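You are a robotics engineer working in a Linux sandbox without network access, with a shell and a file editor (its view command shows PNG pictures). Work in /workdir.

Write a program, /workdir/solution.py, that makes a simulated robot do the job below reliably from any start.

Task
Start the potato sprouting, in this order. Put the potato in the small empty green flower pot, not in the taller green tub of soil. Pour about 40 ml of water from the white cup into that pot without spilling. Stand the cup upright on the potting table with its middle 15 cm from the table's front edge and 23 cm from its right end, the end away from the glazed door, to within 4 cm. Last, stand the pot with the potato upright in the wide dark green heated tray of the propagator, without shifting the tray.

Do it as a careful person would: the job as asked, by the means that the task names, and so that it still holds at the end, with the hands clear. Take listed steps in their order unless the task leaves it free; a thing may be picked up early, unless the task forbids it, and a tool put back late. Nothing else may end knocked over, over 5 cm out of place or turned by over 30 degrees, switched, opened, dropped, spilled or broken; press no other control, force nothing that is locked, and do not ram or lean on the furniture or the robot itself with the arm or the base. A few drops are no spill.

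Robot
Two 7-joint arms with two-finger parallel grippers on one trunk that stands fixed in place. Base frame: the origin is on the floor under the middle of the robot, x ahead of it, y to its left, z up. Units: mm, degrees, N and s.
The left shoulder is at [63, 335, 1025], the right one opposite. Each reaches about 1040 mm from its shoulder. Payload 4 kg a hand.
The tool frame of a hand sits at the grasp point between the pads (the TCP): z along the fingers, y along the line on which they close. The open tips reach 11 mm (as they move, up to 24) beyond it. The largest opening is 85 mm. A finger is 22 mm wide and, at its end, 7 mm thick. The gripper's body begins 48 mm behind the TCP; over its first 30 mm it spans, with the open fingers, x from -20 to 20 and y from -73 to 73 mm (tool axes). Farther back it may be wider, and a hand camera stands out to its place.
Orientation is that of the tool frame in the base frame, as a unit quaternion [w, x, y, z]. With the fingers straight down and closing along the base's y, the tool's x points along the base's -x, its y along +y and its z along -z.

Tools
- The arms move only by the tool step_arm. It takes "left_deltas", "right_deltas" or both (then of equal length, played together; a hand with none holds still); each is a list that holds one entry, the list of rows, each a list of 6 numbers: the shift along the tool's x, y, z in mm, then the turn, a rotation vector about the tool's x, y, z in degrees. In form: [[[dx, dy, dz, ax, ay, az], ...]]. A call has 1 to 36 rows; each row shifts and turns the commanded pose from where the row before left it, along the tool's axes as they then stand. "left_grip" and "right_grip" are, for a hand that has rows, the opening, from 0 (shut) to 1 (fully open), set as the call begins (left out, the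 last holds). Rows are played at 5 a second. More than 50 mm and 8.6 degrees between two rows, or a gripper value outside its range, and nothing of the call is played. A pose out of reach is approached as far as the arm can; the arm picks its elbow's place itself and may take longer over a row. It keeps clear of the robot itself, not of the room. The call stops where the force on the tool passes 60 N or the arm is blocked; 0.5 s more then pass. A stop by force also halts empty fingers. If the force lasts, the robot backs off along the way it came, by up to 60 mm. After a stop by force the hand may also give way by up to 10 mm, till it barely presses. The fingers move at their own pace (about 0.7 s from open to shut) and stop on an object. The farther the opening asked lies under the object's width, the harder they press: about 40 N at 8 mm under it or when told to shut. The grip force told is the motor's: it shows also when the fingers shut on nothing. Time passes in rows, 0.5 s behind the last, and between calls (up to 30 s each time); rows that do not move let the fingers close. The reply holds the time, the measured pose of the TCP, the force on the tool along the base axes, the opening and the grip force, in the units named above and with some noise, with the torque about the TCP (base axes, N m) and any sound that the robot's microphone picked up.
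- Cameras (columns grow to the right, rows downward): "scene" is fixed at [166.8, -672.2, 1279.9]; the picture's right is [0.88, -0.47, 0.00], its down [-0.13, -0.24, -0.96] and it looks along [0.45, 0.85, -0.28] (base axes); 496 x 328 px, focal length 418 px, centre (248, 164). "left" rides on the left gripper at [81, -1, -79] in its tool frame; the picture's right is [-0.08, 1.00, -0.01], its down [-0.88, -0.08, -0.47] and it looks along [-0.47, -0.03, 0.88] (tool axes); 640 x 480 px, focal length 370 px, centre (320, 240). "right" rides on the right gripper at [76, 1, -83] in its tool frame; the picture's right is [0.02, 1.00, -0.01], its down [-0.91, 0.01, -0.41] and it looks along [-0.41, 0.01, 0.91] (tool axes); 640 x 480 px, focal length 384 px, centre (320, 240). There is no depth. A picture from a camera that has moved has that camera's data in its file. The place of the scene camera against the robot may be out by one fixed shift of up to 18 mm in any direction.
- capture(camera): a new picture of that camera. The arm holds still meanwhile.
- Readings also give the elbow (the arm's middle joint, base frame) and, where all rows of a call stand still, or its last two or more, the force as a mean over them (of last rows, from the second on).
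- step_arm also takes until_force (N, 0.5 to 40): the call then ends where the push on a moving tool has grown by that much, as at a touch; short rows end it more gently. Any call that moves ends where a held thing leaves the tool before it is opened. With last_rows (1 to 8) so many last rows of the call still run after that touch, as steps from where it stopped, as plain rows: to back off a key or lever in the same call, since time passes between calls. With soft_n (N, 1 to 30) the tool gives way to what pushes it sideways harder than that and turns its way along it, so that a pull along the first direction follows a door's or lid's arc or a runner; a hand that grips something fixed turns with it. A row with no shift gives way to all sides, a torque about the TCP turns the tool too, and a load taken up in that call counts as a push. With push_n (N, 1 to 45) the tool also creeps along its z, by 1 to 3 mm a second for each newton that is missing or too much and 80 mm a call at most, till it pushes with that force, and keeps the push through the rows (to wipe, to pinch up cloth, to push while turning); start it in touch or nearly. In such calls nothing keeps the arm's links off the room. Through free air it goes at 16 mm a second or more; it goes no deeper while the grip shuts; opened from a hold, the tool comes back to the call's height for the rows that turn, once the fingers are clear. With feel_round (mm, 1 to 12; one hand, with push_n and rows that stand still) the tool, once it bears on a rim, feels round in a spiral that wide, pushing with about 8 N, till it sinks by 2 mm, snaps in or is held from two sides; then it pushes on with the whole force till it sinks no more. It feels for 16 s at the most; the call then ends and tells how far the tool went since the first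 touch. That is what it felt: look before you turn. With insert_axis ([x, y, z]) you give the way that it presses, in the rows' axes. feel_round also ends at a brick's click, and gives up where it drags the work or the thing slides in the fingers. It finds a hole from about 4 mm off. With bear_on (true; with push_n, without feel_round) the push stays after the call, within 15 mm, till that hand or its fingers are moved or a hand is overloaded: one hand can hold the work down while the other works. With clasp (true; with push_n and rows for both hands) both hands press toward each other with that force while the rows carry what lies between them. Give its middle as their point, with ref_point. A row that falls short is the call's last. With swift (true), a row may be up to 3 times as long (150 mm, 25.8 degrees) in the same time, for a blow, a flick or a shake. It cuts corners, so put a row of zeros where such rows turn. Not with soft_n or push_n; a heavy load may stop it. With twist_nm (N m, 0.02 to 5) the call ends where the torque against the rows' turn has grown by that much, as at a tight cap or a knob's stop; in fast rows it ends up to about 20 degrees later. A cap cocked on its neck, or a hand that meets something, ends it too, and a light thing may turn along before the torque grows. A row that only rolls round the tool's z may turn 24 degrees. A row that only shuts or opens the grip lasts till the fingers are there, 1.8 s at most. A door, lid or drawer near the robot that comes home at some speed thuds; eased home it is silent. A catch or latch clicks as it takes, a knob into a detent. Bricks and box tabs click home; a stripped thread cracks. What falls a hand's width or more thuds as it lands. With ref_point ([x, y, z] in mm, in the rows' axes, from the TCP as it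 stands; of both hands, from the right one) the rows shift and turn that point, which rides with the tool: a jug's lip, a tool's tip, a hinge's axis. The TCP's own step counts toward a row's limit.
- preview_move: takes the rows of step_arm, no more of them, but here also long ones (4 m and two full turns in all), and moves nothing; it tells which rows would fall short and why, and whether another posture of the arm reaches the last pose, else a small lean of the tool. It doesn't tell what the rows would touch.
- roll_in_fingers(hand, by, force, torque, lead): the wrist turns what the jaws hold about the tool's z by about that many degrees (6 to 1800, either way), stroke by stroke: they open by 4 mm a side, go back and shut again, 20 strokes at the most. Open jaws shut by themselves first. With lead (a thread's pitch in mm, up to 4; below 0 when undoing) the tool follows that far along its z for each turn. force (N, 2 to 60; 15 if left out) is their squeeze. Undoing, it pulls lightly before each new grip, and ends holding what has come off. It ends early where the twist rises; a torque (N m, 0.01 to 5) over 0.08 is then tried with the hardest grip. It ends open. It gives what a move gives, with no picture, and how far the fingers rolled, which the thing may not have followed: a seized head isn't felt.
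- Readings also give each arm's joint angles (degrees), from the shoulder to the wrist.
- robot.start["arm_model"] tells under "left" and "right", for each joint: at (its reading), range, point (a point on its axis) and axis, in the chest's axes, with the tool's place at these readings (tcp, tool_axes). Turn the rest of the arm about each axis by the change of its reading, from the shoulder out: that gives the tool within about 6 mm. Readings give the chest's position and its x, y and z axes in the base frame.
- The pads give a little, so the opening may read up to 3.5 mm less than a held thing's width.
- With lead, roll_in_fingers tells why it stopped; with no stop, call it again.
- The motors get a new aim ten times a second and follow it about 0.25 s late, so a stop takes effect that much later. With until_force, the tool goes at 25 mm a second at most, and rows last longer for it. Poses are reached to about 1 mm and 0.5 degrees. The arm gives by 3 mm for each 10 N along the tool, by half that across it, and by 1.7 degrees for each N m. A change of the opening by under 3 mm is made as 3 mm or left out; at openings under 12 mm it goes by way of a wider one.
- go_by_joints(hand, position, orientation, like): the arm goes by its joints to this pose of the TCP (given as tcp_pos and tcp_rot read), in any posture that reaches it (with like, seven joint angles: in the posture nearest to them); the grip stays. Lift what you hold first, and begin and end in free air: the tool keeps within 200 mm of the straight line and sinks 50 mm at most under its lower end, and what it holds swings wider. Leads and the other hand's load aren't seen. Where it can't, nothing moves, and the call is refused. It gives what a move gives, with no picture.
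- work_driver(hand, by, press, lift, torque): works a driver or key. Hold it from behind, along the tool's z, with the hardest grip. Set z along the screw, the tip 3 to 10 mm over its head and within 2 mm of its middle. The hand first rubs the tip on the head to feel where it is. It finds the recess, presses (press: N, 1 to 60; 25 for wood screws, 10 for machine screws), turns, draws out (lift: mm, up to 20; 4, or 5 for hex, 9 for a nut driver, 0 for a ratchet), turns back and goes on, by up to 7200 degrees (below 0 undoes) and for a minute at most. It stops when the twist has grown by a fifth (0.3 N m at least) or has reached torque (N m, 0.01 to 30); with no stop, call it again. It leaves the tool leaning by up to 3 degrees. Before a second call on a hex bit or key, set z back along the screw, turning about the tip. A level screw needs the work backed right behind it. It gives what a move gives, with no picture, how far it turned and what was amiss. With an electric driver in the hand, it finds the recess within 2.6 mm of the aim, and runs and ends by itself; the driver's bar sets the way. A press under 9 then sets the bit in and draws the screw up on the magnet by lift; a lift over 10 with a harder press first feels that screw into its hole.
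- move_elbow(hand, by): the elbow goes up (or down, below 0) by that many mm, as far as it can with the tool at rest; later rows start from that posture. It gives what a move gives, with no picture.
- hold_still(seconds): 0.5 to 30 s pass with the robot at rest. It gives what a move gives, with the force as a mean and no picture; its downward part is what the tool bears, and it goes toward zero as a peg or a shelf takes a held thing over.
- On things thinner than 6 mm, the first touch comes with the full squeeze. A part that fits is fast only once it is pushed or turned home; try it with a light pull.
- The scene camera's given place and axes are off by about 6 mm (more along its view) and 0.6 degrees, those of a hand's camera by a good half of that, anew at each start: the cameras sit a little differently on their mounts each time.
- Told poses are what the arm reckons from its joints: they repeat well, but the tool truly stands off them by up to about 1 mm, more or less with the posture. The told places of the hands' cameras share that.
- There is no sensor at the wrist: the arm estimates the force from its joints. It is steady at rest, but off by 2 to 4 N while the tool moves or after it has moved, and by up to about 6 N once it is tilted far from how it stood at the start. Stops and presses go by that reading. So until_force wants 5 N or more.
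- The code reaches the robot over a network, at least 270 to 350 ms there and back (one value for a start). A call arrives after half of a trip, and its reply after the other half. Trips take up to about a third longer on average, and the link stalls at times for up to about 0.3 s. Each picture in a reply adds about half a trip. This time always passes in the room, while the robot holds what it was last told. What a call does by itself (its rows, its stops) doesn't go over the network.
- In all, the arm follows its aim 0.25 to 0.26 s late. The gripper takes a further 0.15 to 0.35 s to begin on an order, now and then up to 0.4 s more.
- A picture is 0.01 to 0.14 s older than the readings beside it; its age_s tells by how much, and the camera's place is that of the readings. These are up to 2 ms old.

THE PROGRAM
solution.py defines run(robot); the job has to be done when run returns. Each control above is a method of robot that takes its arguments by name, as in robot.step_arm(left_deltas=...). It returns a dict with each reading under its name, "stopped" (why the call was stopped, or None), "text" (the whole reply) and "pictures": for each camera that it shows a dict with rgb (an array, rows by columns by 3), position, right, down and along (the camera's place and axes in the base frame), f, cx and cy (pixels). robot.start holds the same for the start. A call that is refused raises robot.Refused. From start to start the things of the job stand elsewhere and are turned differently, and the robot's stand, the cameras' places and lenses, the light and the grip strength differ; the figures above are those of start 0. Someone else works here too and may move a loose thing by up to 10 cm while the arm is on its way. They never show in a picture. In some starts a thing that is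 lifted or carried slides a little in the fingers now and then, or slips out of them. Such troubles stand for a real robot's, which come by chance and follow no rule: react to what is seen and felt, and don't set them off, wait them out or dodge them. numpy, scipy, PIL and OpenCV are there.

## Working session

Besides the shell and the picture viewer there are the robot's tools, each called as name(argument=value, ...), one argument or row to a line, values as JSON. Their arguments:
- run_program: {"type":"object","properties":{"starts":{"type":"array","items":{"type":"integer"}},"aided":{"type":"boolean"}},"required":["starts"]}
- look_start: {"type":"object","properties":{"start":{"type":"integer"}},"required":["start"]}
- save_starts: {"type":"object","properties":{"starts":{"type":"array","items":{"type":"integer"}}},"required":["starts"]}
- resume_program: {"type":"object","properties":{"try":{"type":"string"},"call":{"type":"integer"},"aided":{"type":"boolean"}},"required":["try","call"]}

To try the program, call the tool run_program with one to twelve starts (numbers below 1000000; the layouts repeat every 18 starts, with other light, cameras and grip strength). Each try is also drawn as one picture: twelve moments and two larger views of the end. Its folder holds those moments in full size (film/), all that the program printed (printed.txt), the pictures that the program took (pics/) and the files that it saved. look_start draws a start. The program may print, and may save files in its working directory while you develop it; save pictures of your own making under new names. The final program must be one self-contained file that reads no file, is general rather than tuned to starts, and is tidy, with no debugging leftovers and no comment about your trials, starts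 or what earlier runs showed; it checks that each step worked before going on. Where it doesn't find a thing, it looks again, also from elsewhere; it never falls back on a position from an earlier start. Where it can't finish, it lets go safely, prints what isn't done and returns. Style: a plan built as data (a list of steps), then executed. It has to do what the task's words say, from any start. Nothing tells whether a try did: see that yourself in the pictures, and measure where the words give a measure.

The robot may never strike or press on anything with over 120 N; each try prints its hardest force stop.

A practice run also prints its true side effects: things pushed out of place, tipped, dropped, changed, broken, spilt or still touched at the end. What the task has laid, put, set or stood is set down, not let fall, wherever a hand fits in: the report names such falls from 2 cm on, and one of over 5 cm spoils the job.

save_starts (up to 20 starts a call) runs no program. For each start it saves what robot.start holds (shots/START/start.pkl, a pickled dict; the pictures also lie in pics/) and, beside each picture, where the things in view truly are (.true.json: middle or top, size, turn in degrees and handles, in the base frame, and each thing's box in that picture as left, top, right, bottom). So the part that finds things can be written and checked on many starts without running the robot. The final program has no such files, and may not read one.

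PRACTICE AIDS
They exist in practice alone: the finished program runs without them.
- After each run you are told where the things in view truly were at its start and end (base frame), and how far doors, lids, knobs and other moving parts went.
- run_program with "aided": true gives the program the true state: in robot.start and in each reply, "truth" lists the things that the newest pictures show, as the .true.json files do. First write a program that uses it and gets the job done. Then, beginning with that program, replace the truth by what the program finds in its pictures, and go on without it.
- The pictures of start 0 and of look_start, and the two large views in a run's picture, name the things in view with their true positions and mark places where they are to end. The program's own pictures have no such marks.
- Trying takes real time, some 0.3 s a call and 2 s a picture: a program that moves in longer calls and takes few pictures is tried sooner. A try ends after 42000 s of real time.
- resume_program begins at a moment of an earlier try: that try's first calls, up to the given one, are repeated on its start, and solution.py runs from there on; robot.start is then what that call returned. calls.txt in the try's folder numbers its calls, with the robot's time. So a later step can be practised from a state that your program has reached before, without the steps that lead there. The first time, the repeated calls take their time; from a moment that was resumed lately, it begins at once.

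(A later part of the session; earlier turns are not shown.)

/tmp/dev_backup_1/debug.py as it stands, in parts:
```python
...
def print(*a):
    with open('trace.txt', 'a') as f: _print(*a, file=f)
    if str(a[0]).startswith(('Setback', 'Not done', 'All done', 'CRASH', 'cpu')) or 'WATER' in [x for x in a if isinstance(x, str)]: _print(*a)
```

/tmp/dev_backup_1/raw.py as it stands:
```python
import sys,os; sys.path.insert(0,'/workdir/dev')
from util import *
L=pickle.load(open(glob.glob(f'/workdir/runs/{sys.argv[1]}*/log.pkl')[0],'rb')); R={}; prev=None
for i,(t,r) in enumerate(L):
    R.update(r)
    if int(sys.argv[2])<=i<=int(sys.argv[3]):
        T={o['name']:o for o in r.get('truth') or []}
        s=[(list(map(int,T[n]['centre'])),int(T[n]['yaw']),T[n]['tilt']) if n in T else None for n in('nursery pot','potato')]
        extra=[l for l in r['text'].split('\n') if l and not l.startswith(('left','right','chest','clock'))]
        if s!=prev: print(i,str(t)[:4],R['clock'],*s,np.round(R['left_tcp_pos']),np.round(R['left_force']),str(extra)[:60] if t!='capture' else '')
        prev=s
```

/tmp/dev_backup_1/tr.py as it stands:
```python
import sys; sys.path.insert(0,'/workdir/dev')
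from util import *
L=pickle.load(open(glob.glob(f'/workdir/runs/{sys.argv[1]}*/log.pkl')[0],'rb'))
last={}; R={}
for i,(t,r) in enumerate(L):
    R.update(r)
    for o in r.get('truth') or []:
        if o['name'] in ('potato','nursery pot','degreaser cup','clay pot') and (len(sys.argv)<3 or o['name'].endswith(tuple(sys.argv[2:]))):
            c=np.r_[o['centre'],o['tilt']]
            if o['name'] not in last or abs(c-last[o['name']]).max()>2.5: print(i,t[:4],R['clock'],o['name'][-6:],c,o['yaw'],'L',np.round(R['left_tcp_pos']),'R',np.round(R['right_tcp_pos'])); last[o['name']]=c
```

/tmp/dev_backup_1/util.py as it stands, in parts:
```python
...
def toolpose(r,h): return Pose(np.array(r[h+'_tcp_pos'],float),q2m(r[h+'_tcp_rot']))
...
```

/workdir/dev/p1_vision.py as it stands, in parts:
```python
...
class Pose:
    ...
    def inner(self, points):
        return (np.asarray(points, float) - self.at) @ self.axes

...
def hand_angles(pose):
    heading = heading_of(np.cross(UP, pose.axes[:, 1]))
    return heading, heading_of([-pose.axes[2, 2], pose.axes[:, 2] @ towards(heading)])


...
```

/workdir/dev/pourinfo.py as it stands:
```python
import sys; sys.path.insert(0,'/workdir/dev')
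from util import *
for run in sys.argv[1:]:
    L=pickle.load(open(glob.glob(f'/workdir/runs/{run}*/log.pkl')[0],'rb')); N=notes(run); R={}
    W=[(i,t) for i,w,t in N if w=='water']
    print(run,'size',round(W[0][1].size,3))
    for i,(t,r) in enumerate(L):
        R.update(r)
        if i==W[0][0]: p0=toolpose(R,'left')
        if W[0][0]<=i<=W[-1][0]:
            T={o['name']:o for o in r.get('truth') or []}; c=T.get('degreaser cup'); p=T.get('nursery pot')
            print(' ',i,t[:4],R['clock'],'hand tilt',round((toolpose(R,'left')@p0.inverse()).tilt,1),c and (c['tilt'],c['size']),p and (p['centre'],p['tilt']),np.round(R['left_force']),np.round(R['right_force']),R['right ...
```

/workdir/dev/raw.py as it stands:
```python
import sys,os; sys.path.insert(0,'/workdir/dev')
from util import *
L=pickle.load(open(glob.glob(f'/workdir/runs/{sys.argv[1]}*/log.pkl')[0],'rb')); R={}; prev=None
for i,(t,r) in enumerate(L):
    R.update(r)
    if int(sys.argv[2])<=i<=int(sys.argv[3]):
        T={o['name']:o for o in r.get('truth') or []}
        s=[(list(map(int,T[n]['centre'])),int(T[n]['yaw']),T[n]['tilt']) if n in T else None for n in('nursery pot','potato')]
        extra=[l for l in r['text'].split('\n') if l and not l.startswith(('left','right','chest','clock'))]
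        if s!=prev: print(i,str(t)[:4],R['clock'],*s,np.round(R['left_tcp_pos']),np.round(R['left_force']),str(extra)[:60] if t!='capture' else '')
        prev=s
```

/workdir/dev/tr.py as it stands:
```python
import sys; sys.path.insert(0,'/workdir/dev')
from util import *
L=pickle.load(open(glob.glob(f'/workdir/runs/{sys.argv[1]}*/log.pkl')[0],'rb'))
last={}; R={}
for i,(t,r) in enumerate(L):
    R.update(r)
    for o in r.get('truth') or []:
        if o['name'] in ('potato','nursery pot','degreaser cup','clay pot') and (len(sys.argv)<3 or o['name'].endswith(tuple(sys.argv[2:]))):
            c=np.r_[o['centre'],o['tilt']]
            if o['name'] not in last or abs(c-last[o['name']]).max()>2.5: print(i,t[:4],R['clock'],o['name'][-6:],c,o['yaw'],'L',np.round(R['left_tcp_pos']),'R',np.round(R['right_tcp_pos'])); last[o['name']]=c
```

run_program(
  starts=[10,11,12,13,14,15,16,17],
  aided=true,
)

```text
start 10: the program ran to its end; ended at 211 s after 112 calls; force stops 0; side effects: none; picture: runs/035_start10/film.png
truly, at the start (base frame, mm): potato middle [517.0, 204.0, 922.0], turned 165.0 degrees; nursery pot middle [480.0, 94.0, 935.0], turned -86.0 degrees; degreaser cup middle [519.0, -45.0, 934.0], turned -109.0 degrees; potting table top top [482.0, 64.0, 899.0], turned -86.0 degrees; propagator tray top [722.0, 81.0, 903.0], turned -86.0 degrees; grow light switch middle [688.0, -52.0, 1241.0], turned to -14.0 degrees (shut -14.0, open 14.0); propagator heat dial middle [593.0, 172.0, 925.0], turned to 0.0 degrees (shut 0.0, open 180.0); clay pot middle [491.0, 435.0, 953.0], turned -67.0 degrees; heated propagator middle [732.0, 81.0, 1076.0], turned -86.0 degrees
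truly, at the end (base frame, mm): nursery pot middle [723.0, 80.0, 939.0], turned -98.0 degrees; degreaser cup middle [562.0, -204.0, 934.0], turned -154.0 degrees; potting table top top [482.0, 64.0, 899.0], turned -86.0 degrees; propagator tray top [722.0, 81.0, 903.0], turned -86.0 degrees; clay pot middle [491.0, 435.0, 953.0], turned -67.0 degrees; tub of potting soil middle [726.0, 460.0, 959.0], turned -65.0 degrees; propagator heat dial middle [593.0, 172.0, 925.0], turned to 0.0 degrees (shut 0.0, open 180.0); grow light switch middle [688.0, -52.0, 1241.0], turned to -14.0 degrees (shut -14.0, open 14.0); garden rag middle [748.0, -294.0, 900.0], its own corners [[655.0, -259.0, 899.0], [656.0, -260.0, 901.0], [833.0, -251.0, 901.0], [834.0, -249.0, 899.0]], 57% lying open; heated propagator middle [732.0, 81.0, 1076.0], turned -86.0 degrees; chervil drawer middle [869.0, -608.0, 1244.0], slid to 0.0 (shut 0.0, open 115.0); cress drawer middle [869.0, -608.0, 1172.0], slid to 0.0 (shut 0.0, open 115.0)
truly, parts that move: grow light switch turns from -14 (shut) to 14 (open) degrees: -14 at the start, -14 to -14 on the way, -14 at the end; propagator heat dial turns from 0 (shut) to 180 (open) degrees: 0 at the start, 0 to 0 on the way, 0 at the end; cress drawer slides from 0 (shut) to 115 (open) mm: 0 at the start, 0 to 0 on the way, 0 at the end; chervil drawer slides from 0 (shut) to 115 (open) mm: 0 at the start, 0 to 0 on the way, 0 at the end
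cpu 11 #112 t211 water [60.7, 24.6] z [897.9]

start 11: the program ran to its end; ended at 213 s after 113 calls; force stops 0; side effects: none; picture: runs/035_start11/film.png
truly, at the start (base frame, mm): potato middle [417.0, 239.0, 913.0], turned 162.0 degrees; nursery pot middle [480.0, 70.0, 926.0], turned 89.0 degrees; degreaser cup middle [496.0, -104.0, 925.0], turned -157.0 degrees; potting table top top [470.0, 36.0, 890.0], turned -92.0 degrees; propagator tray top [710.0, 26.0, 894.0], turned -92.0 degrees; grow light switch middle [661.0, -102.0, 1232.0], turned to -14.0 degrees (shut -14.0, open 14.0); propagator heat dial middle [592.0, 131.0, 916.0], turned to 0.0 degrees (shut 0.0, open 180.0); heated propagator middle [720.0, 25.0, 1067.0], turned -92.0 degrees; clay pot middle [508.0, 422.0, 944.0], turned -64.0 degrees
truly, at the end (base frame, mm): nursery pot middle [710.0, 28.0, 930.0], turned 74.0 degrees; degreaser cup middle [519.0, -235.0, 925.0], turned 169.0 degrees; potting table top top [470.0, 36.0, 890.0], turned -92.0 degrees; propagator tray top [710.0, 26.0, 894.0], turned -92.0 degrees; clay pot middle [508.0, 422.0, 944.0], turned -64.0 degrees; key safe door middle [814.0, 399.0, 1293.0], turned to 0.0 degrees (shut 0.0, open 110.0); grow light switch middle [661.0, -102.0, 1232.0], turned to -14.0 degrees (shut -14.0, open 14.0); tub of potting soil middle [758.0, 400.0, 950.0], turned -67.0 degrees; garden rag middle [694.0, -349.0, 891.0], its own corners [[606.0, -304.0, 891.0], [606.0, -305.0, 893.0], [783.0, -316.0, 893.0], [784.0, -314.0, 891.0]], 57% lying open; chervil drawer middle [780.0, -675.0, 1235.0], slid to 0.0 (shut 0.0, open 115.0); cress drawer middle [780.0, -675.0, 1163.0], slid to 0.0 (shut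 0.0, open 115.0); poppy drawer middle [780.0, -675.0, 1307.0], slid to 0.0 (shut 0.0, open 115.0); propagator heat dial middle [592.0, 131.0, 916.0], turned to 0.0 degrees (shut 0.0, open 180.0); heated propagator plug middle [866.0, -281.0, 1070.0], turned -92.0 degrees
truly, parts that move: grow light switch turns from -14 (shut) to 14 (open) degrees: -14 at the start, -14 to -14 on the way, -14 at the end; propagator heat dial turns from 0 (shut) to 180 (open) degrees: 0 at the start, 0 to 0 on the way, 0 at the end; chervil drawer slides from 0 (shut) to 115 (open) mm: 0 at the start, 0 to 0 on the way, 0 at the end; cress drawer slides from 0 (shut) to 115 (open) mm: 0 at the start, 0 to 0 on the way, 0 at the end; poppy drawer slides from 0 (shut) to 115 (open) mm: 0 at the start, 0 to 0 on the way, 0 at the end; key safe door turns from 0 (shut) to 110 (open) degrees: 0 at the start, 0 to 0 on the way, 0 at the end
cpu 11 #113 t213 water [64.4, 22.3] z [889.1]

start 12: the program ran to its end; ended at 241 s after 132 calls; force stops 0; side effects: none; picture: runs/035_start12/film.png
truly, at the start (base frame, mm): potato middle [514.0, 138.0, 926.0], turned -97.0 degrees; nursery pot middle [452.0, 57.0, 939.0], turned -97.0 degrees; degreaser cup middle [441.0, -94.0, 938.0], turned -133.0 degrees; potting table top top [448.0, 27.0, 903.0], turned -97.0 degrees; propagator tray top [687.0, -2.0, 907.0], turned -97.0 degrees; grow light switch middle [628.0, -126.0, 1245.0], turned to -14.0 degrees (shut -14.0, open 14.0); propagator heat dial middle [578.0, 112.0, 929.0], turned to 0.0 degrees (shut 0.0, open 180.0); clay pot middle [520.0, 409.0, 957.0], turned -65.0 degrees; heated propagator middle [697.0, -3.0, 1080.0], turned -97.0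 degrees
truly, at the end (base frame, mm): nursery pot middle [687.0, 0.0, 943.0], turned -138.0 degrees; degreaser cup middle [477.0, -248.0, 938.0], turned 174.0 degrees; potting table top top [448.0, 27.0, 903.0], turned -97.0 degrees; propagator tray top [687.0, -2.0, 907.0], turned -97.0 degrees; clay pot middle [520.0, 409.0, 957.0], turned -65.0 degrees; grow light switch middle [628.0, -126.0, 1245.0], turned to -14.0 degrees (shut -14.0, open 14.0); garden rag middle [641.0, -375.0, 904.0], its own corners [[557.0, -323.0, 904.0], [557.0, -324.0, 905.0], [733.0, -349.0, 905.0], [734.0, -347.0, 904.0]], 57% lying open; key safe door middle [821.0, 361.0, 1306.0], turned to 0.0 degrees (shut 0.0, open 110.0); chervil drawer middle [701.0, -706.0, 1248.0], slid to 0.0 (shut 0.0, open 115.0); heated propagator plug middle [818.0, -320.0, 1083.0], turned -97.0 degrees; cress drawer middle [701.0, -706.0, 1176.0], slid to 0.0 (shut 0.0, open 115.0); tub of potting soil middle [746.0, 370.0, 963.0], turned -94.0 degrees; poppy drawer middle [701.0, -706.0, 1320.0], slid to 0.0 (shut 0.0, open 115.0); third code wheel middle [806.0, 314.0, 1433.0], turned to 0.0 degrees (shut 0.0, open 240.0); leek drawer middle [701.0, -706.0, 1392.0], slid to 0.0 (shut 0.0, open 115.0); propagator heat dial middle [578.0, 112.0, 929.0], turned to 0.0 degrees (shut 0.0, open 180.0)
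truly, parts that move: grow light switch turns from -14 (shut) to 14 (open) degrees: -14 at the start, -14 to -14 on the way, -14 at the end; propagator heat dial turns from 0 (shut) to 180 (open) degrees: 0 at the start, 0 to 0 on the way, 0 at the end; chervil drawer slides from 0 (shut) to 115 (open) mm: 0 at the start, 0 to 0 on the way, 0 at the end; cress drawer slides from 0 (shut) to 115 (open) mm: 0 at the start, 0 to 0 on the way, 0 at the end; poppy drawer slides from 0 (shut) to 115 (open) mm: 0 at the start, 0 to 0 on the way, 0 at the end; leek drawer slides from 0 (shut) to 115 (open) mm: 0 at the start, 0 to 0 on the way, 0 at the end; key safe door turns from 0 (shut) to 110 (open) degrees: 0 at the start, 0 to 0 on the way, 0 at the end; third code wheel turns from 0 (shut) to 240 (open) degrees: 0 at the start, 0 to 0 on the way, 0 at the end
Setback: the potato slipped out of the fingers.
cpu 12 #132 t241 water [59.9, 14.9] z [901.8]

start 13: the program ran to its end; ended at 211 s after 112 calls; force stops 0; side effects: potato was dropped, not set down; picture: runs/035_start13/film.png
truly, at the start (base frame, mm): potato middle [553.0, 304.0, 915.0], turned -16.0 degrees; nursery pot middle [521.0, 78.0, 927.0], turned 105.0 degrees; degreaser cup middle [523.0, -78.0, 927.0], turned -90.0 degrees; potting table top top [523.0, 42.0, 892.0], turned -90.0 degrees; propagator tray top [763.0, 42.0, 895.0], turned -90.0 degrees; grow light switch middle [720.0, -88.0, 1234.0], turned to -14.0 degrees (shut -14.0, open 14.0); clay pot middle [561.0, 429.0, 945.0], turned -148.0 degrees; propagator heat dial middle [641.0, 142.0, 917.0], turned to 0.0 degrees (shut 0.0, open 180.0)
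truly, at the end (base frame, mm): potato middle [760.0, 43.0, 927.0], turned -124.0 degrees; nursery pot middle [759.0, 42.0, 931.0], turned 99.0 degrees; degreaser cup middle [582.0, -228.0, 927.0], turned -120.0 degrees; potting table top top [523.0, 42.0, 892.0], turned -90.0 degrees; propagator tray top [763.0, 42.0, 895.0], turned -90.0 degrees; clay pot middle [561.0, 429.0, 945.0], turned -148.0 degrees; key safe door middle [853.0, 419.0, 1294.0], turned to 0.0 degrees (shut 0.0, open 110.0); tub of potting soil middle [775.0, 429.0, 952.0], turned -57.0 degrees; grow light switch middle [720.0, -88.0, 1234.0], turned to -14.0 degrees (shut -14.0, open 14.0); propagator heat dial middle [641.0, 142.0, 917.0], turned to 0.0 degrees (shut 0.0, open 180.0); garden rag middle [762.0, -334.0, 893.0], its own corners [[673.0, -292.0, 892.0], [673.0, -293.0, 894.0], [851.0, -297.0, 894.0], [852.0, -295.0, 892.0]], 57% lying open
truly, parts that move: grow light switch turns from -14 (shut) to 14 (open) degrees: -14 at the start, -14 to -14 on the way, -14 at the end; propagator heat dial turns from 0 (shut) to 180 (open) degrees: 0 at the start, 0 to 0 on the way, 0 at the end; key safe door turns from 0 (shut) to 110 (open) degrees: 0 at the start, 0 to 0 on the way, 0 at the end
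cpu 11 #112 t210 water [74.0, 34.3] z [889.7]

start 14: the program ran to its end; ended at 212 s after 112 calls; force stops 0; side effects: none; picture: runs/035_start14/film.png
truly, at the start (base frame, mm): potato middle [452.0, 319.0, 918.0], turned 164.0 degrees; nursery pot middle [510.0, 91.0, 930.0], turned -86.0 degrees; degreaser cup middle [519.0, -58.0, 929.0], turned -86.0 degrees; potting table top top [511.0, 61.0, 894.0], turned -86.0 degrees; propagator tray top [751.0, 77.0, 898.0], turned -86.0 degrees; grow light switch middle [716.0, -56.0, 1236.0], turned to -14.0 degrees (shut -14.0, open 14.0); clay pot middle [508.0, 442.0, 948.0], turned -53.0 degrees; propagator heat dial middle [623.0, 169.0, 920.0], turned to 0.0 degrees (shut 0.0, open 180.0)
truly, at the end (base frame, mm): nursery pot middle [753.0, 76.0, 934.0], turned -111.0 degrees; degreaser cup middle [585.0, -201.0, 929.0], turned -117.0 degrees; potting table top top [511.0, 61.0, 894.0], turned -86.0 degrees; propagator tray top [751.0, 77.0, 898.0], turned -86.0 degrees; clay pot middle [508.0, 442.0, 948.0], turned -53.0 degrees; tub of potting soil middle [742.0, 450.0, 954.0], turned -126.0 degrees; propagator heat dial middle [623.0, 169.0, 920.0], turned to 0.0 degrees (shut 0.0, open 180.0)
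truly, parts that move: grow light switch turns from -14 (shut) to 14 (open) degrees: -14 at the start, -14 to -14 on the way, -14 at the end; propagator heat dial turns from 0 (shut) to 180 (open) degrees: 0 at the start, 0 to 0 on the way, 0 at the end
cpu 11 #112 t212 water [75.0, 32.3] z [892.7]

start 15: the program ran to its end; ended at 232 s after 117 calls; force stops 0; side effects: spilled 17 ml or g; something was spilt; picture: runs/035_start15/film.png
truly, at the start (base frame, mm): potato middle [510.0, 255.0, 926.0], turned 11.0 degrees; nursery pot middle [463.0, 93.0, 938.0], turned 133.0 degrees; degreaser cup middle [496.0, -62.0, 937.0], turned 90.0 degrees; potting table top top [480.0, 51.0, 902.0], turned -88.0 degrees; propagator tray top [720.0, 58.0, 906.0], turned -88.0 degrees; grow light switch middle [680.0, -73.0, 1244.0], turned to -14.0 degrees (shut -14.0, open 14.0); clay pot middle [513.0, 428.0, 956.0], turned -120.0 degrees; propagator heat dial middle [595.0, 154.0, 928.0], turned to 0.0 degrees (shut 0.0, open 180.0); heated propagator middle [730.0, 58.0, 1080.0], turned -88.0 degrees; tub of potting soil middle [719.0, 435.0, 962.0], turned -128.0 degrees
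truly, at the end (base frame, mm): potato middle [716.0, 58.0, 938.0], turned -44.0 degrees; nursery pot middle [717.0, 56.0, 942.0], turned 139.0 degrees; degreaser cup middle [548.0, -215.0, 937.0], turned 60.0 degrees; potting table top top [480.0, 51.0, 902.0], turned -88.0 degrees; propagator tray top [720.0, 58.0, 906.0], turned -88.0 degrees; clay pot middle [513.0, 428.0, 956.0], turned -120.0 degrees; key safe door middle [798.0, 437.0, 1305.0], turned to 0.0 degrees (shut 0.0, open 110.0); tub of potting soil middle [719.0, 435.0, 962.0], turned -128.0 degrees; grow light switch middle [680.0, -73.0, 1244.0], turned to -14.0 degrees (shut -14.0, open 14.0); propagator heat dial middle [595.0, 154.0, 928.0], turned to 0.0 degrees (shut 0.0, open 180.0); garden rag middle [731.0, -317.0, 904.0], its own corners [[640.0, -278.0, 903.0], [640.0, -279.0, 905.0], [818.0, -277.0, 905.0], [819.0, -276.0, 903.0]], 57% lying open
truly, parts that move: grow light switch turns from -14 (shut) to 14 (open) degrees: -14 at the start, -14 to -14 on the way, -14 at the end; propagator heat dial turns from 0 (shut) to 180 (open) degrees: 0 at the start, 0 to 0 on the way, 0 at the end; key safe door turns from 0 (shut) to 110 (open) degrees: 0 at the start, 0 to 0 on the way, 0 at the end
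cpu 12 #117 t231 water [60.0, 19.5] z [901.0]

start 16: the program ran to its end; ended at 228 s after 123 calls; force stops 0; side effects: none; picture: runs/035_start16/film.png
truly, at the start (base frame, mm): potato middle [541.0, 257.0, 931.0], turned -31.0 degrees; nursery pot middle [482.0, 25.0, 943.0], turned -146.0 degrees; degreaser cup middle [469.0, -114.0, 942.0], turned -94.0 degrees; potting table top top [477.0, 5.0, 907.0], turned -94.0 degrees; propagator tray top [716.0, -9.0, 911.0], turned -94.0 degrees; grow light switch middle [665.0, -136.0, 1249.0], turned to -14.0 degrees (shut -14.0, open 14.0); propagator heat dial middle [600.0, 98.0, 933.0], turned to 0.0 degrees (shut 0.0, open 180.0); clay pot middle [530.0, 397.0, 961.0], turned -87.0 degrees; heated propagator middle [726.0, -10.0, 1085.0], turned -94.0 degrees
truly, at the end (base frame, mm): potato middle [715.0, -11.0, 942.0], turned -49.0 degrees; nursery pot middle [714.0, -8.0, 947.0], turned 172.0 degrees; degreaser cup middle [522.0, -266.0, 942.0], turned -124.0 degrees; potting table top top [477.0, 5.0, 907.0], turned -94.0 degrees; propagator tray top [716.0, -9.0, 911.0], turned -94.0 degrees; clay pot middle [530.0, 397.0, 961.0], turned -87.0 degrees; key safe door middle [828.0, 361.0, 1310.0], turned to 0.0 degrees (shut 0.0, open 110.0); tub of potting soil middle [745.0, 370.0, 967.0], turned -96.0 degrees; garden rag middle [693.0, -384.0, 909.0], its own corners [[606.0, -337.0, 908.0], [606.0, -338.0, 910.0], [783.0, -352.0, 910.0], [784.0, -351.0, 908.0]], 57% lying open; heated propagator plug middle [867.0, -319.0, 1087.0], turned -94.0 degrees
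truly, parts that move: grow light switch turns from -14 (shut) to 14 (open) degrees: -14 at the start, -14 to -14 on the way, -14 at the end; propagator heat dial turns from 0 (shut) to 180 (open) degrees: 0 at the start, 0 to 0 on the way, 0 at the end; key safe door turns from 0 (shut) to 110 (open) degrees: 0 at the start, 0 to 0 on the way, 0 at the end
Setback: the pot is not in front of the fingers.
cpu 11 #123 t228 water [70.0, 29.6] z [905.6]

start 17: the program ran to its end; ended at 211 s after 113 calls; force stops 0; side effects: none; picture: runs/035_start17/film.png
truly, at the start (base frame, mm): potato middle [502.0, 297.0, 928.0], turned 46.0 degrees; nursery pot middle [494.0, 63.0, 940.0], turned 102.0 degrees; degreaser cup middle [526.0, -88.0, 939.0], turned 66.0 degrees; potting table top top [492.0, 50.0, 904.0], turned -89.0 degrees; propagator tray top [732.0, 55.0, 908.0], turned -89.0 degrees; grow light switch middle [691.0, -76.0, 1246.0], turned to -14.0 degrees (shut -14.0, open 14.0); propagator heat dial middle [608.0, 153.0, 930.0], turned to 0.0 degrees (shut 0.0, open 180.0); clay pot middle [519.0, 428.0, 958.0], turned -142.0 degrees
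truly, at the end (base frame, mm): nursery pot middle [730.0, 53.0, 944.0], turned 82.0 degrees; degreaser cup middle [557.0, -215.0, 939.0], turned 34.0 degrees; potting table top top [492.0, 50.0, 904.0], turned -89.0 degrees; propagator tray top [732.0, 55.0, 908.0], turned -89.0 degrees; clay pot middle [519.0, 428.0, 958.0], turned -142.0 degrees; key safe door middle [813.0, 434.0, 1307.0], turned to 0.0 degrees (shut 0.0, open 110.0); tub of potting soil middle [743.0, 425.0, 964.0], turned -121.0 degrees; grow light switch middle [691.0, -76.0, 1246.0], turned to -14.0 degrees (shut -14.0, open 14.0); propagator heat dial middle [608.0, 153.0, 930.0], turned to 0.0 degrees (shut 0.0, open 180.0); garden rag middle [740.0, -320.0, 906.0], its own corners [[649.0, -281.0, 905.0], [650.0, -282.0, 907.0], [827.0, -281.0, 907.0], [828.0, -279.0, 905.0]], 57% lying open
truly, parts that move: grow light switch turns from -14 (shut) to 14 (open) degrees: -14 at the start, -14 to -14 on the way, -14 at the end; propagator heat dial turns from 0 (shut) to 180 (open) degrees: 0 at the start, 0 to 0 on the way, 0 at the end; key safe door turns from 0 (shut) to 110 (open) degrees: 0 at the start, 0 to 0 on the way, 0 at the end
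cpu 11 #113 t211 water [53.1, 14.6] z [903.2]
```

```bash
cd /workdir; sed -n '/Done: put the potato/,/Done: let go/p' runs/035_start15/trace.txt | cut -c1-220; python dev/pourinfo.py 035_start15; python dev/tr.py 035_start15 "ry pot" cup | cut -c1-150
```

```text
Done: put the potato in the pot
#38 t69 == take
#39 t73 at left [470.0, 410.0, 1221.0] [0.0, 15.0] J [-66, 32, -105, 69, 41, 102, -23] E 1383
#43 t88 at left [430.0, -44.0, 993.0] [-15.0, 50.0] J [39, 22, -34, 118, 88, 49, -121] E 1416
#44 t88 see cup ([496.5, -62.0, 901.0], 1.011, 1.0, 74)
#46 t90 see cup ([496.6, -61.9, 901.0], 1.009, 0.96, 63)
#48 t92 see cup ([496.8, -62.0, 901.0], 1.007, 1.0, 70)
#50 t96 see cup ([497.3, -62.6, 901.0], 1.0, 1.0, 59)
#52 t98 load [0.1, 0.4, 10.6] [43.9, 0.1, -36.8] 1.0 w 62.4 15.2
#52 t98 == bring_cup
#53 t105 at left [407.0, 181.0, 1040.0] [-71.0, 50.0] J [-78, 26, -82, 123, 146, -41, -85] E 1405
#54 t105 load [0.1, 0.4, 10.6] [43.9, 0.1, -36.8] 1.0 w 62.4 15.4
#54 t105 see pot ([462.9, 94.1, 901.0], 1.009, 1.0, 71)
Done: bring the cup to the pot
#54 t105 == make_room
#54 t105 == steady
#57 t112 at right [487.0, 10.0, 962.0] [106.0, 80.0] J [13, 54, 13, 93, -82, 96, 149] E 1273
#58 t112 see pot ([462.2, 95.5, 901.0], 1.01, 0.92, 24)
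#60 t115 see pot ([462.6, 95.6, 901.0], 1.013, 0.91, 22)
#62 t118 see pot ([462.9, 94.7, 901.0], 1.012, 0.92, 35)
#64 t120 see pot ([460.7, 98.4, 901.0], 0.992, 0.84, 25)
Done: steady the pot
#64 t120 == take
#64 t120 == pour
#65 t122 at left [405.0, 185.0, 1039.0] [-71.0, 50.0] J [-79, 26, -83, 123, 146, -41, -84] E 1405
#66 t122 load [0.1, 0.4, 10.6] [43.9, 0.1, -36.8] 1.0 w 62.4 14.8
#67 t122 water 60.0 tilt 0.5 0.9
#74 t146 load [0.1, 0.4, 10.6] [43.9, 0.1, -36.8] 1.0 w 62.4 14.7
#75 t146 water 19.5 tilt 0.1 1.3
Done: pour the water into the pot
#75 t146 == draw_back
#78 t152 see pot ([461.1, 96.2, 901.0], 1.01, 0.91, 20)
#79 t157 at right [470.0, -410.0, 1221.0] [0.0, 15.0] J [4, 4, 20, 72, -6, 89, 15] E 1444
Done: let go of the pot
035_start15 size 1.0
  67 capt 122.1 hand tilt 0.0 (1, [68.0, 66.0, 70.0]) ([462.0, 95.0, 938.0], 0) [-1. -2. -0.] [ 0. -3.  4.] 14.3
  68 step 126.1 hand tilt 15.0 (15, [68.0, 66.0, 70.0]) ([462.0, 96.0, 938.0], 0) [-1.  1.  0.] [ 0. -3.  5.] 14.7
  69 step 130.8 hand tilt 48.2 (48, [68.0, 66.0, 70.0]) ([462.0, 96.0, 938.0], 0) [-1.  0. -3.] [ 0. -3.  4.] 14.7
  70 step 136.5 hand tilt 71.8 (72, [68.0, 66.0, 70.0]) ([462.0, 96.0, 938.0], 0) [-1. -2.  2.] [ 0. -3.  4.] 15.3
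  71 hold 138.3 hand tilt 71.8 (72, [68.0, 66.0, 70.0]) ([462.0, 96.0, 938.0], 0) [-1. -2.  2.] [ 0. -3.  4.] 14.8
  72 step 143.1 hand tilt 14.8 (15, [68.0, 66.0, 70.0]) ([462.0, 96.0, 938.0], 0) [ 1.  1. -0.] [ 0. -3.  4.] 14.4
  73 step 145.8 hand tilt 0.5 (0, [68.0, 66.0, 70.0]) ([462.0, 96.0, 938.0], 0) [ 0. -0.  1.] [-0. -4.  4.] 15.3
  74 capt 145.8 hand tilt 0.5 (0, [68.0, 66.0, 70.0]) ([462.0, 96.0, 938.0], 0) [ 0. -0.  1.] [-0. -4.  4.] 15.3
  75 capt 145.8 hand tilt 0.5 (0, [68.0, 66.0, 70.0]) ([462.0, 96.0, 938.0], 0) [ 0. -0.  1.] [-0. -4.  4.] 15.3
0 star 0.0 ry pot [463.  93. 938.   0.] 133.0 L [ 392.  240. 1186.] R [ 367.  -81. 1185.]
0 star 0.0 er cup [496. -62. 937.   0.] 90.0 L [ 392.  240. 1186.] R [ 367.  -81. 1185.]
51 step 97.8 er cup [496. -62. 957.   0.] 90.0 L [490. -60. 963.] R [ 470. -410. 1220.]
53 step 104.7 er cup [ 411.  175. 1035.    1.] 34.0 L [ 408.  182. 1041.] R [ 470. -410. 1220.]
65 step 122.1 er cup [ 408.  178. 1034.    1.] 34.0 L [ 406.  185. 1040.] R [465.  87. 949.]
68 step 126.1 ry pot [462.  96. 938.   0.] 136.0 L [ 399.  100. 1051.] R [465.  87. 949.]
68 step 126.1 er cup [ 403.   95. 1044.   15.] 62.0 L [ 399.  100. 1051.] R [465.  87. 949.]
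69 step 130.8 er cup [ 396.   95. 1013.   48.] 71.0 L [ 396.  100. 1020.] R [465.  87. 949.]
70 step 136.5 er cup [ 401.   96. 1011.   72.] 83.0 L [ 404.  101. 1018.] R [465.  87. 949.]
72 step 143.1 er cup [ 402.   95. 1045.   15.] 62.0 L [ 398.  101. 1052.] R [465.  87. 949.]
73 step 145.8 er cup [ 408.  178. 1035.    0.] 34.0 L [ 406.  185. 1041.] R [465.  87. 949.]
79 step 156.9 ry pot [509.  56. 938.   0.] 153.0 L [ 406.  185. 1040.] R [ 470. -411. 1221.]
81 step 165.3 er cup [ 548. -215.  958.    0.] 60.0 L [ 543. -210.  964.] R [ 470. -410. 1221.]
83 step 167.0 er cup [ 548. -214.  951.    0.] 60.0 L [ 543. -209.  957.] R [ 470. -410. 1221.]
84 step 170.7 er cup [ 548. -215.  937.    0.] 60.0 L [ 543. -210.  943.] R [ 470. -410. 1221.]
104 step 205.4 ry pot [510.  57. 958.   0.] 153.0 L [ 471.  411. 1219.] R [505.  52. 971.]
107 step 212.0 ry pot [716.  56. 961.   0.] 138.0 L [ 471.  411. 1219.] R [710.  53. 975.]
109 step 213.6 ry pot [717.  56. 954.   0.] 138.0 L [ 471.  411. 1219.] R [711.  53. 967.]
110 step 217.1 ry pot [718.  56. 942.   0.] 138.0 L [ 471.  411. 1219.] R [712.  54. 955.]
```

View /workdir/runs/035_start15/film.png

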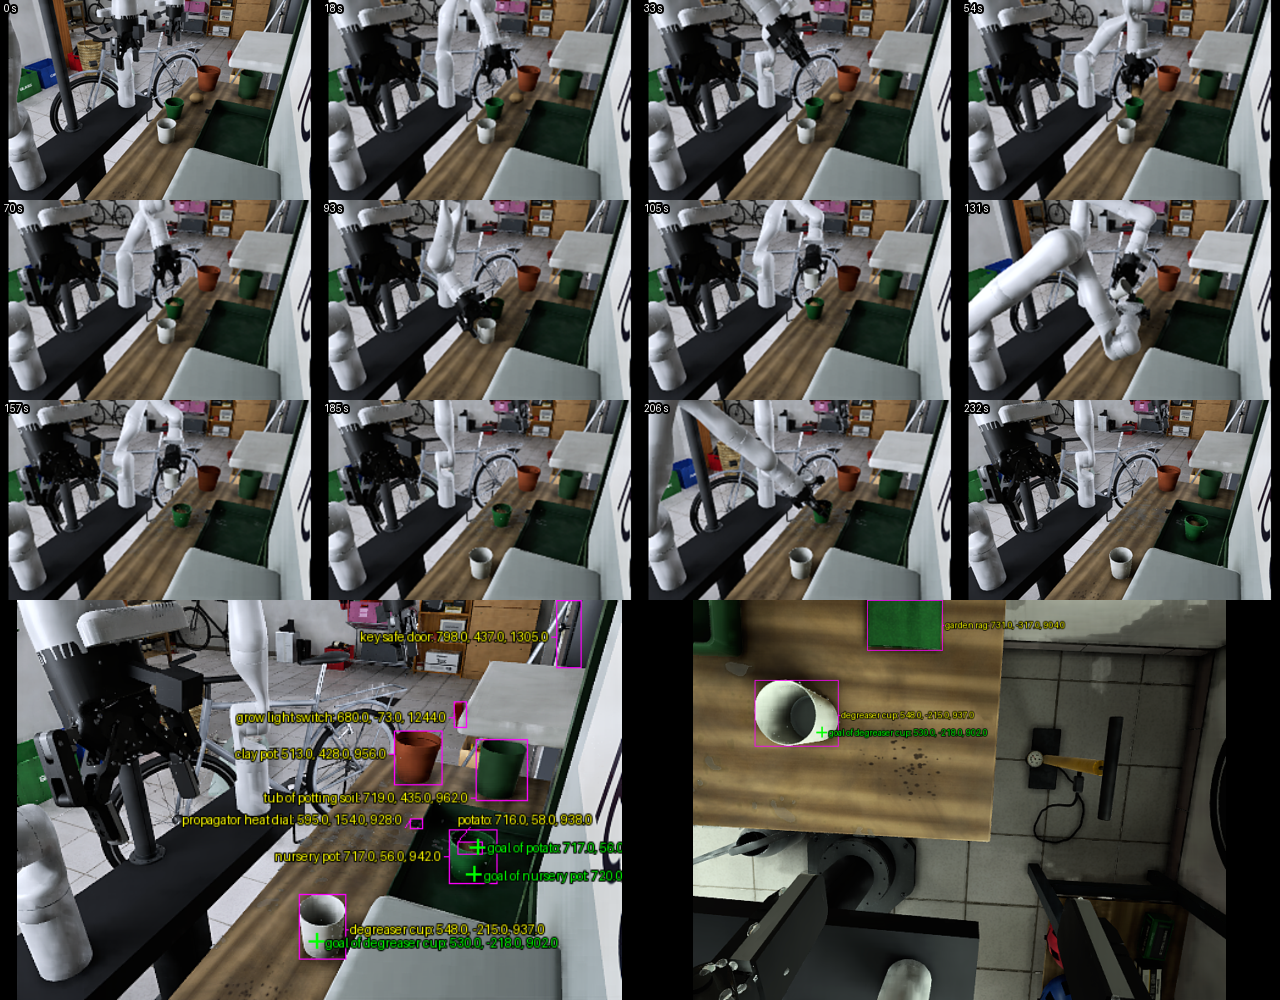

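```bash
cd /workdir; python dev/raw.py 035_start15 30 82 | cut -c1-150; echo; sed -n '/Done: bring/,/Done: steady/p;/Done: stand the cup/,$p' runs/035_start16/trace.txt | cut -c1-150 | head -40;  python dev/tr.py 035_start16 "ry pot" | cut -c1-130; cat dev/moves.py
```

```text
30 step 57.1 ([463, 93, 938], 133, 0) ([464, 92, 993], -40, 25) [ 464.   92. 1008.] [2. 1. 1.] []
31 step 59.6 ([463, 93, 938], 133, 0) ([464, 92, 981], -40, 25) [464.  92. 997.] [1. 0. 2.] []
33 step 62.5 ([463, 95, 938], 135, 0) ([463, 96, 936], -45, 45) [464.  92. 997.] [1. 0. 3.] []
63 step 120.4 ([462, 95, 938], 136, 0) ([461, 96, 934], -52, 45) [ 408.  181. 1041.] [-2. -1.  0.] []
68 step 126.1 ([462, 96, 938], 136, 0) ([461, 96, 934], -52, 45) [ 399.  100. 1051.] [-1.  1.  0.] []
69 step 130.8 ([462, 96, 938], 135, 0) ([461, 96, 933], -52, 45) [ 396.  100. 1020.] [-1.  0. -3.] []
70 step 136.5 ([462, 96, 938], 135, 0) ([461, 96, 934], -52, 43) [ 404.  101. 1018.] [-1. -2.  2.] []
71 hold 138.3 ([462, 96, 938], 135, 0) ([461, 96, 935], -52, 44) [ 404.  101. 1018.] [-1. -2.  2.] []
72 step 143.1 ([462, 96, 938], 135, 0) ([461, 96, 934], -52, 44) [ 398.  101. 1052.] [ 1.  1. -0.] []
73 step 145.8 ([462, 96, 938], 135, 0) ([461, 96, 935], -52, 43) [ 406.  185. 1041.] [ 0. -0.  1.] []
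74 capt 145.8 ([462, 96, 938], 135, 0) ([461, 96, 935], -52, 44) [ 406.  185. 1041.] [ 0. -0.  1.] 
76 step 149.3 ([462, 95, 938], 135, 0) ([460, 96, 933], -51, 45) [ 406.  185. 1040.] [-0. -1.  1.] []
77 step 151.8 ([462, 95, 938], 135, 0) ([460, 95, 933], -51, 45) [ 406.  185. 1040.] [-0. -1.  1.] []
79 step 156.9 ([509, 56, 938], 153, 0) ([509, 58, 934], -29, 108) [ 406.  185. 1040.] [ 1. -1.  1.] []
81 step 165.3 ([509, 56, 938], 153, 0) ([509, 58, 934], -30, 108) [ 543. -210.  964.] [-0.  1.  0.] []

Done: bring the cup to the pot
#53 t95 == make_room
#53 t95 == steady
#56 t102 at right [496.0, -59.0, 967.0] [102.0, 80.0] J [4, 52, 12, 96, -77, 97, 151] E 1282
#57 t102 see pot ([477.3, 29.2, 905.6], 1.011, 0.9, 20)
#59 t105 see pot ([477.7, 29.0, 905.6], 1.011, 0.87, 21)
#61 t107 see pot None
Setback: the pot is not in front of the fingers.
#63 t112 == make_room
#63 t112 == steady
#66 t115 at right [490.0, -58.0, 967.0] [98.0, 80.0] J [4, 50, 12, 102, -80, 95, 154] E 1293
#67 t115 see pot ([478.0, 29.3, 905.6], 1.011, 0.89, 22)
#69 t118 see pot ([477.7, 29.1, 905.6], 1.009, 0.88, 18)
#71 t120 see pot ([478.0, 28.8, 905.6], 1.009, 0.77, 13)
#73 t123 see pot ([477.8, 31.1, 905.6], 1.001, 0.82, 20)
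Done: steady the pot
Done: stand the cup at its place
#99 t186 == take
#102 t192 at right [448.0, -21.0, 1016.0] [60.0, 42.0] J [13, 9, -14, 119, -54, 26, 79] E 1440
#103 t192 see pot ([478.6, 29.6, 905.6], 1.009, 1.0, 57)
#105 t195 see pot ([478.2, 30.0, 905.6], 1.006, 1.0, 44)
#107 t197 see pot ([478.5, 30.5, 905.6], 1.002, 1.0, 41)
#109 t200 see pot ([477.4, 31.3, 905.6], 0.994, 1.0, 44)
#111 t202 load [-6.4, 0.2, 18.4] [38.4, -0.1, -42.5] 1.0 w 71.6 15.2
#111 t202 == stand
#113 t209 at right [709.0, -12.0, 983.0] [15.0, 42.0] J [49, 38, 31, 84, -24, 22, 4] E 1356
#114 t209 load [-6.4, 0.2, 18.4] [38.4, -0.1, -42.5] 1.0 w 71.6 15.8
   #116 ["stopped in row 12 (right hand): the force on the tool changed by as much as was asked; the commanded pose now lies on the row's line, as far
#116 t214 touch at 0.2
#118 t218 load [-6.4, 0.2, 18.4] [38.4, -0.1, -42.5] 1.0 w 71.6 16.4
#121 t223 see pot ([714.1, -9.0, 909.6], 1.011, 0.99, 33)
#123 t228 at right [470.0, -410.0, 1226.0] [0.0, 15.0] J [37, 6, 59, 72, -10, 91, 20] E 1443
Done: stand the pot in the tray
cpu 11 #123 t228 water [70.0, 29.6] z [905.6]
0 star 0.0 ry pot [482.  25. 943.   0.] -146.0 L [ 359.  112. 1190.] R [ 331. -179. 1190.]
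33 step 59.4 ry pot [477.  29. 943.   0.] -144.0 L [ 479.   25. 1004.] R [ 470. -410. 1220.]
110 step 202.5 ry pot [477.  31. 963.   0.] -143.0 L [ 467.  410. 1227.] R [474.  25. 979.]
113 step 209.2 ry pot [713.  -9. 969.   0.] 172.0 L [ 467.  410. 1227.] R [708. -11. 985.]
115 step 210.8 ry pot [714.  -9. 961.   0.] 172.0 L [ 467.  410. 1227.] R [708. -11. 977.]
116 step 214.2 ry pot [714.  -8. 947.   0.] 172.0 L [ 467.  410. 1227.] R [708. -10. 964.]
import sys,os; sys.path.insert(0,'/workdir/dev')
from util import *
for f in sorted(sum([glob.glob(f'/workdir/runs/{a}*/log.pkl') for a in sys.argv[1:]],[])):
    L=pickle.load(open(f,'rb')); R={}; last={}
    for i,(t,r) in enumerate(L):
        P=dict(R); R.update(r)
        for o in r.get('truth') or []:
            n=o['name']
            if n not in ('potato','nursery pot','degreaser cup'): continue
            c=np.array(o['centre'])
            if n in last:
                j,c0,y0,held0,t0=last[n]
            held=any(Q and Q[h+'_gripper_force']>6 and np.linalg.norm(np.array(Q[h+'_tcp_pos'])-c)<45 for h in('left','right') for Q in (R,))
            if n in last and apart(c,c0)>5 and not held and not held0 and not (n=='potato' and 'nursery pot' in last and apart(c0,last['nursery pot'][1])<15):
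                d={h:np.array(R[h+'_tcp_pos'])-c0 for h in('left','right')}; h=min(d,key=lambda h:np.linalg.norm(d[h]))
                print(f.split('/')[3],j,i,str(t)[:4],t0,R['clock'],n[-6:],c0,'by',c-c0,'yaw',round(wrap(o['yaw']-y0)),'tilt',o['tilt'],h,np.round(d[h]))
            last[n]=(i,c,o['yaw'],held,R['clock'])
```

```bash
cd /workdir; cat > dev/fall.py <<'E'
import sys; sys.path.insert(0,'/workdir/dev')
from util import *
for run in sorted(sum([glob.glob(f'/workdir/runs/{a}*') for a in sys.argv[1:]],[])):
    L=pickle.load(open(run+'/log.pkl','rb')); R={}; rel=None; after=None
    for i,(t,r) in enumerate(L):
        R.update(r); T={o['name']:o for o in r.get('truth') or []}
        if 'nursery pot' in T: pot=T['nursery pot']
        if 'potato' in T:
            p=T['potato']; d=np.array(p['centre'])-pot['centre']+[0,0,36]
            if np.hypot(*d[:2])<15 and R['left_gripper_force']>6 and d[2]<100 and after is None: rel=(i,d,p['tilt'],round(R['left_tcp_pos'][2]-pot['centre'][2]-36,1),np.round(hand_angles(toolpose(R,'left'))),R['left_gripper_width'])
            elif rel and after is None and d[2]<55: after=(i,d,p['tilt'])
    print(run[-11:],rel,after,rel and after and rel[1][2]-after[1][2])
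E
python dev/fall.py 010 015 034 035; sed -n '/== take/,/Done: put the/p' runs/035_start13/trace.txt | head -24 | cut -c1-150
```

```text
/010_start1 (28, array([-5.,  0., 89.]), 47, 26.2, array([ 30., -25.]), 52.8) (29, array([ 1.,  2., 33.]), 127) 56.0
/010_start2 (37, array([-1., -1., 84.]), 53, 23.0, array([-30., -10.]), 53.2) (38, array([-2.,  1., 31.]), 38) 53.0
/010_start3 (45, array([ 0., -1., 86.]), 134, 21.1, array([-30.,  -0.]), 52.9) (46, array([ 3.,  0., 31.]), 139) 55.0
/015_start4 (30, array([ 3., -2., 79.]), 56, 22.0, array([-30.,  -0.]), 50.4) (31, array([-1.,  0., 32.]), 101) 47.0
/015_start5 None None None
/015_start6 (26, array([ 3.,  2., 80.]), 29, 23.7, array([-30.,   0.]), 52.9) (27, array([-2.,  1., 33.]), 89) 47.0
/015_start7 (38, array([ 1., -1., 80.]), 18, 22.4, array([-30.,  -5.]), 52.7) (39, array([-2.,  0., 30.]), 45) 50.0
/034_start5 (38, array([ 0.,  0., 79.]), 15, 20.6, array([-30.,  -0.]), 53.9) (39, array([ 0.,  1., 32.]), 66) 47.0
/034_start8 (26, array([ 1.,  0., 79.]), 29, 21.9, array([-30.,   0.]), 52.8) (27, array([-3.,  2., 32.]), 47) 47.0
/034_start9 (26, array([ 0.,  0., 79.]), 29, 26.7, array([-30.,   0.]), 52.0) (27, array([-1.,  2., 32.]), 42) 47.0
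035_start10 (32, array([ 2.,  0., 79.]), 30, 21.6, array([-30.,   0.]), 54.7) (33, array([ 0., -3., 31.]), 132) 48.0
035_start11 (32, array([ 0.,  0., 79.]), 17, 21.8, array([-30.,   0.]), 52.9) (33, array([-1.,  2., 34.]), 55) 45.0
035_start12 (52, array([ 3., -3., 81.]), 151, 22.5, array([-30.,  -0.]), 54.0) (53, array([ 2.,  1., 32.]), 131) 49.0
035_start13 (32, array([ 0.,  0., 79.]), 27, 21.9, array([-30.,  -0.]), 55.7) (33, array([ 1.,  1., 32.]), 74) 47.0
035_start14 (32, array([-5.,  4., 81.]), 18, 21.2, array([-30.,  -0.]), 52.8) (33, array([-4.,  1., 32.]), 47) 49.0
035_start15 (32, array([ 1., -1., 79.]), 25, 22.9, array([-30.,   0.]), 53.2) (33, array([ 0.,  1., 34.]), 45) 45.0
035_start16 (32, array([ 1., -1., 82.]), 18, 24.6, array([-30.,  15.]), 52.0) (33, array([ 3., -1., 31.]), 38) 51.0
035_start17 (32, array([ 0.,  0., 79.]), 26, 22.4, array([-30.,  -0.]), 52.8) (33, array([-2., -1., 32.]), 59) 47.0
#14 t26 == take
#17 t34 at left [514.0, 281.0, 999.0] [31.0, 27.0] J [13, 12, -8, 109, 32, 46, -71] E 1436
#18 t34 see potato ([551.9, 303.3, 889.7], 1.035, 1.0, 23)
#20 t37 see potato ([552.0, 303.9, 889.7], 1.03, 1.0, 25)
#22 t39 see potato ([552.2, 304.0, 889.7], 1.021, 0.98, 24)
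#24 t42 see potato ([552.7, 303.7, 889.7], 1.031, 1.0, 26)
#26 t44 load [0.5, 0.9, 15.1] [25.9, -0.1, -51.1] 1.0 w 55.7 19.6
#26 t44 == put_in_pot
#28 t51 at left [521.0, 79.0, 1034.0] [-30.0, 0.0] J [13, 33, -30, 67, 16, 84, -10] E 1378
#29 t51 load [0.5, 0.9, 15.1] [25.9, -0.1, -51.1] 1.0 w 55.7 20.1
#29 t51 see pot ([520.9, 78.0, 889.7], 1.007, 0.77, 41)
#32 t56 load [0.5, 0.9, 15.1] [25.9, -0.1, -51.1] 1.0 w 55.7 19.7
#32 t56 see pot ([521.1, 77.8, 889.7], 1.005, 0.96, 21)
#36 t65 at left [491.0, 95.0, 1040.0] [-29.0, 25.0] J [1, 12, -32, 102, 10, 43, -8] E 1438
#37 t65 see potato None
#37 t65 see cup ([522.8, -77.4, 889.7], 1.007, 0.98, 25)
#37 t65 see pot ([520.5, 75.8, 889.7], 1.005, 1.0, 74)
Done: put the potato in the pot
#38 t65 == take
#41 t72 at left [456.0, -60.0, 982.0] [-15.0, 50.0] J [76, 22, 16, 116, 82, 28, -118] E 1414
#42 t72 see cup ([522.8, -77.9, 889.7], 1.01, 1.0, 68)
#44 t75 see cup ([523.1, -78.3, 889.7], 1.009, 1.0, 75)
#46 t77 see cup ([523.1, -77.8, 889.7], 1.01, 1.0, 75)
#48 t80 see cup ([524.0, -79.1, 889.7], 1.003, 1.0, 68)
```

```bash
cd /workdir; cat > dev/slides.py <<'E'
import sys; sys.path.insert(0,'/workdir/dev')
from util import *
for run in sorted(sum([glob.glob(f'/workdir/runs/{a}*') for a in sys.argv[1:]],[])):
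    L=pickle.load(open(run+'/log.pkl','rb')); R={}; last={}; out=[]
    for i,(t,r) in enumerate(L):
        R.update(r)
        for o in r.get('truth') or []:
            if o['name'] in ('potato','nursery pot','degreaser cup'):
                for h in('left','right'):
                    p=toolpose(R,h).inner(o['centre']); k=(h,o['name'])
                    if R[h+'_gripper_force']>6 and np.linalg.norm(p)<45 and R[h+'_gripper_width']>30 and (o['name']!='potato' or R[h+'_gripper_width']<60):
                        if k in last and np.linalg.norm(p-last[k])>1.9: out.append(f"{i} {o['name'][-6:]} {np.round(p-last[k],1)}")
                        last[k]=p
                    else: last.pop(k,None)
    print(run[-11:],out)
E
python dev/slides.py 010 015 034 035; grep -n -B4 -A3 "slipped" runs/035_start12/trace.txt | cut -c1-200; python dev/tr.py 035_start12 potato | head -8| cut -c1-120; sed -n 72,82p runs/035_start15/calls.txt | cut -c1-150
```

```text
/010_start1 []
/010_start2 ['115 er cup [ 3.7 -0.2 -1. ]']
/010_start3 ['61 er cup [1.5 0.1 1.2]', '64 er cup [ 2.  -0.1  1.2]']
/015_start4 ['50 er cup [-0.7  2.6  0.1]', '53 er cup [ 1.2  1.7 -2. ]', '69 er cup [ 0.2 -2.9  2.2]', '74 er cup [ 0.8  2.8 -1.9]', '116 er cup [-0.5 -3.3  2.8]', '124 er cup [ 0.4  2.4 -2. ]', '140 er cup [-0.6 -3.6  2.8]', '146 er cup [-2.1 -2.  -1. ]']
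/015_start5 []
/015_start6 []
/015_start7 []
/034_start5 []
/034_start8 []
/034_start9 []
035_start10 []
035_start11 ['51 er cup [3.6 0.1 0.6]']
035_start12 ['99 er cup [2.2 0.  0.3]']
035_start13 []
035_start14 ['30 potato [-3.3  0.4 -2.7]', '79 er cup [ 2.3  0.  -0.7]']
035_start15 []
035_start16 []
035_start17 ['51 er cup [ 2.7 -1.2 -0.8]', '80 er cup [ 3.5 -1.1 -1.3]']
32-#24 t44 see potato ([514.2, 137.8, 901.8], 1.013, 0.95, 18)
33-#26 t46 load [0.1, -0.0, 15.3] [26.0, 0.0, -51.0] 0.95 w 52.8 19.3
34-#26 t46 == put_in_pot
35-   #28 ['stopped in row 7 (left hand): the held thing left the tool; the commanded pose is now the measured one']
36:Setback: the potato slipped out of the fingers.
37-#30 t54 at left [423.0, 77.0, 1052.0] [-36.0, 25.0] J [-28, 10, -70, 107, 16, 45, -14] E 1440
38-#31 t54 see potato ([566.3, 180.7, 901.8], 1.053, 1.0, 25)
39-#31 t54 see cup ([440.5, -93.1, 901.8], 1.002, 0.98, 22)
0 star 0.0 potato [514. 138. 926.   3.] -97.0 L [ 340.  160. 1186.] R [ 337. -166. 1186.]
25 step 46.2 potato [515. 138. 947.   3.] -97.0 L [512. 145. 960.] R [ 471. -410. 1220.]
28 step 49.4 potato [565. 181. 928. 142.] -14.0 L [ 509.  141. 1047.] R [ 471. -410. 1220.]
45 step 78.9 potato [566. 182. 948. 142.] -14.0 L [562. 184. 961.] R [ 471. -410. 1220.]
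48 step 83.5 potato [ 451.   55. 1034.  151.] -17.0 L [ 452.   54. 1047.] R [ 471. -410. 1220.]
50 step 86.1 potato [455.  55. 996. 151.] -17.0 L [ 456.   54. 1009.] R [ 471. -410. 1220.]
51 step 88.5 potato [455.  54. 984. 151.] -17.0 L [456.  53. 998.] R [ 471. -410. 1220.]
53 step 91.2 potato [456.  60. 935. 131.] 11.0 L [456.  53. 997.] R [ 471. -410. 1220.]
72 143.1 s step_arm
73 145.8 s step_arm
74 146.2 s capture
75 146.7 s capture
76 149.3 s step_arm
77 151.8 s step_arm
78 152.1 s capture
79 156.9 s step_arm
80 157.5 s preview_move
81 165.3 s step_arm
82 165.6 s capture
```

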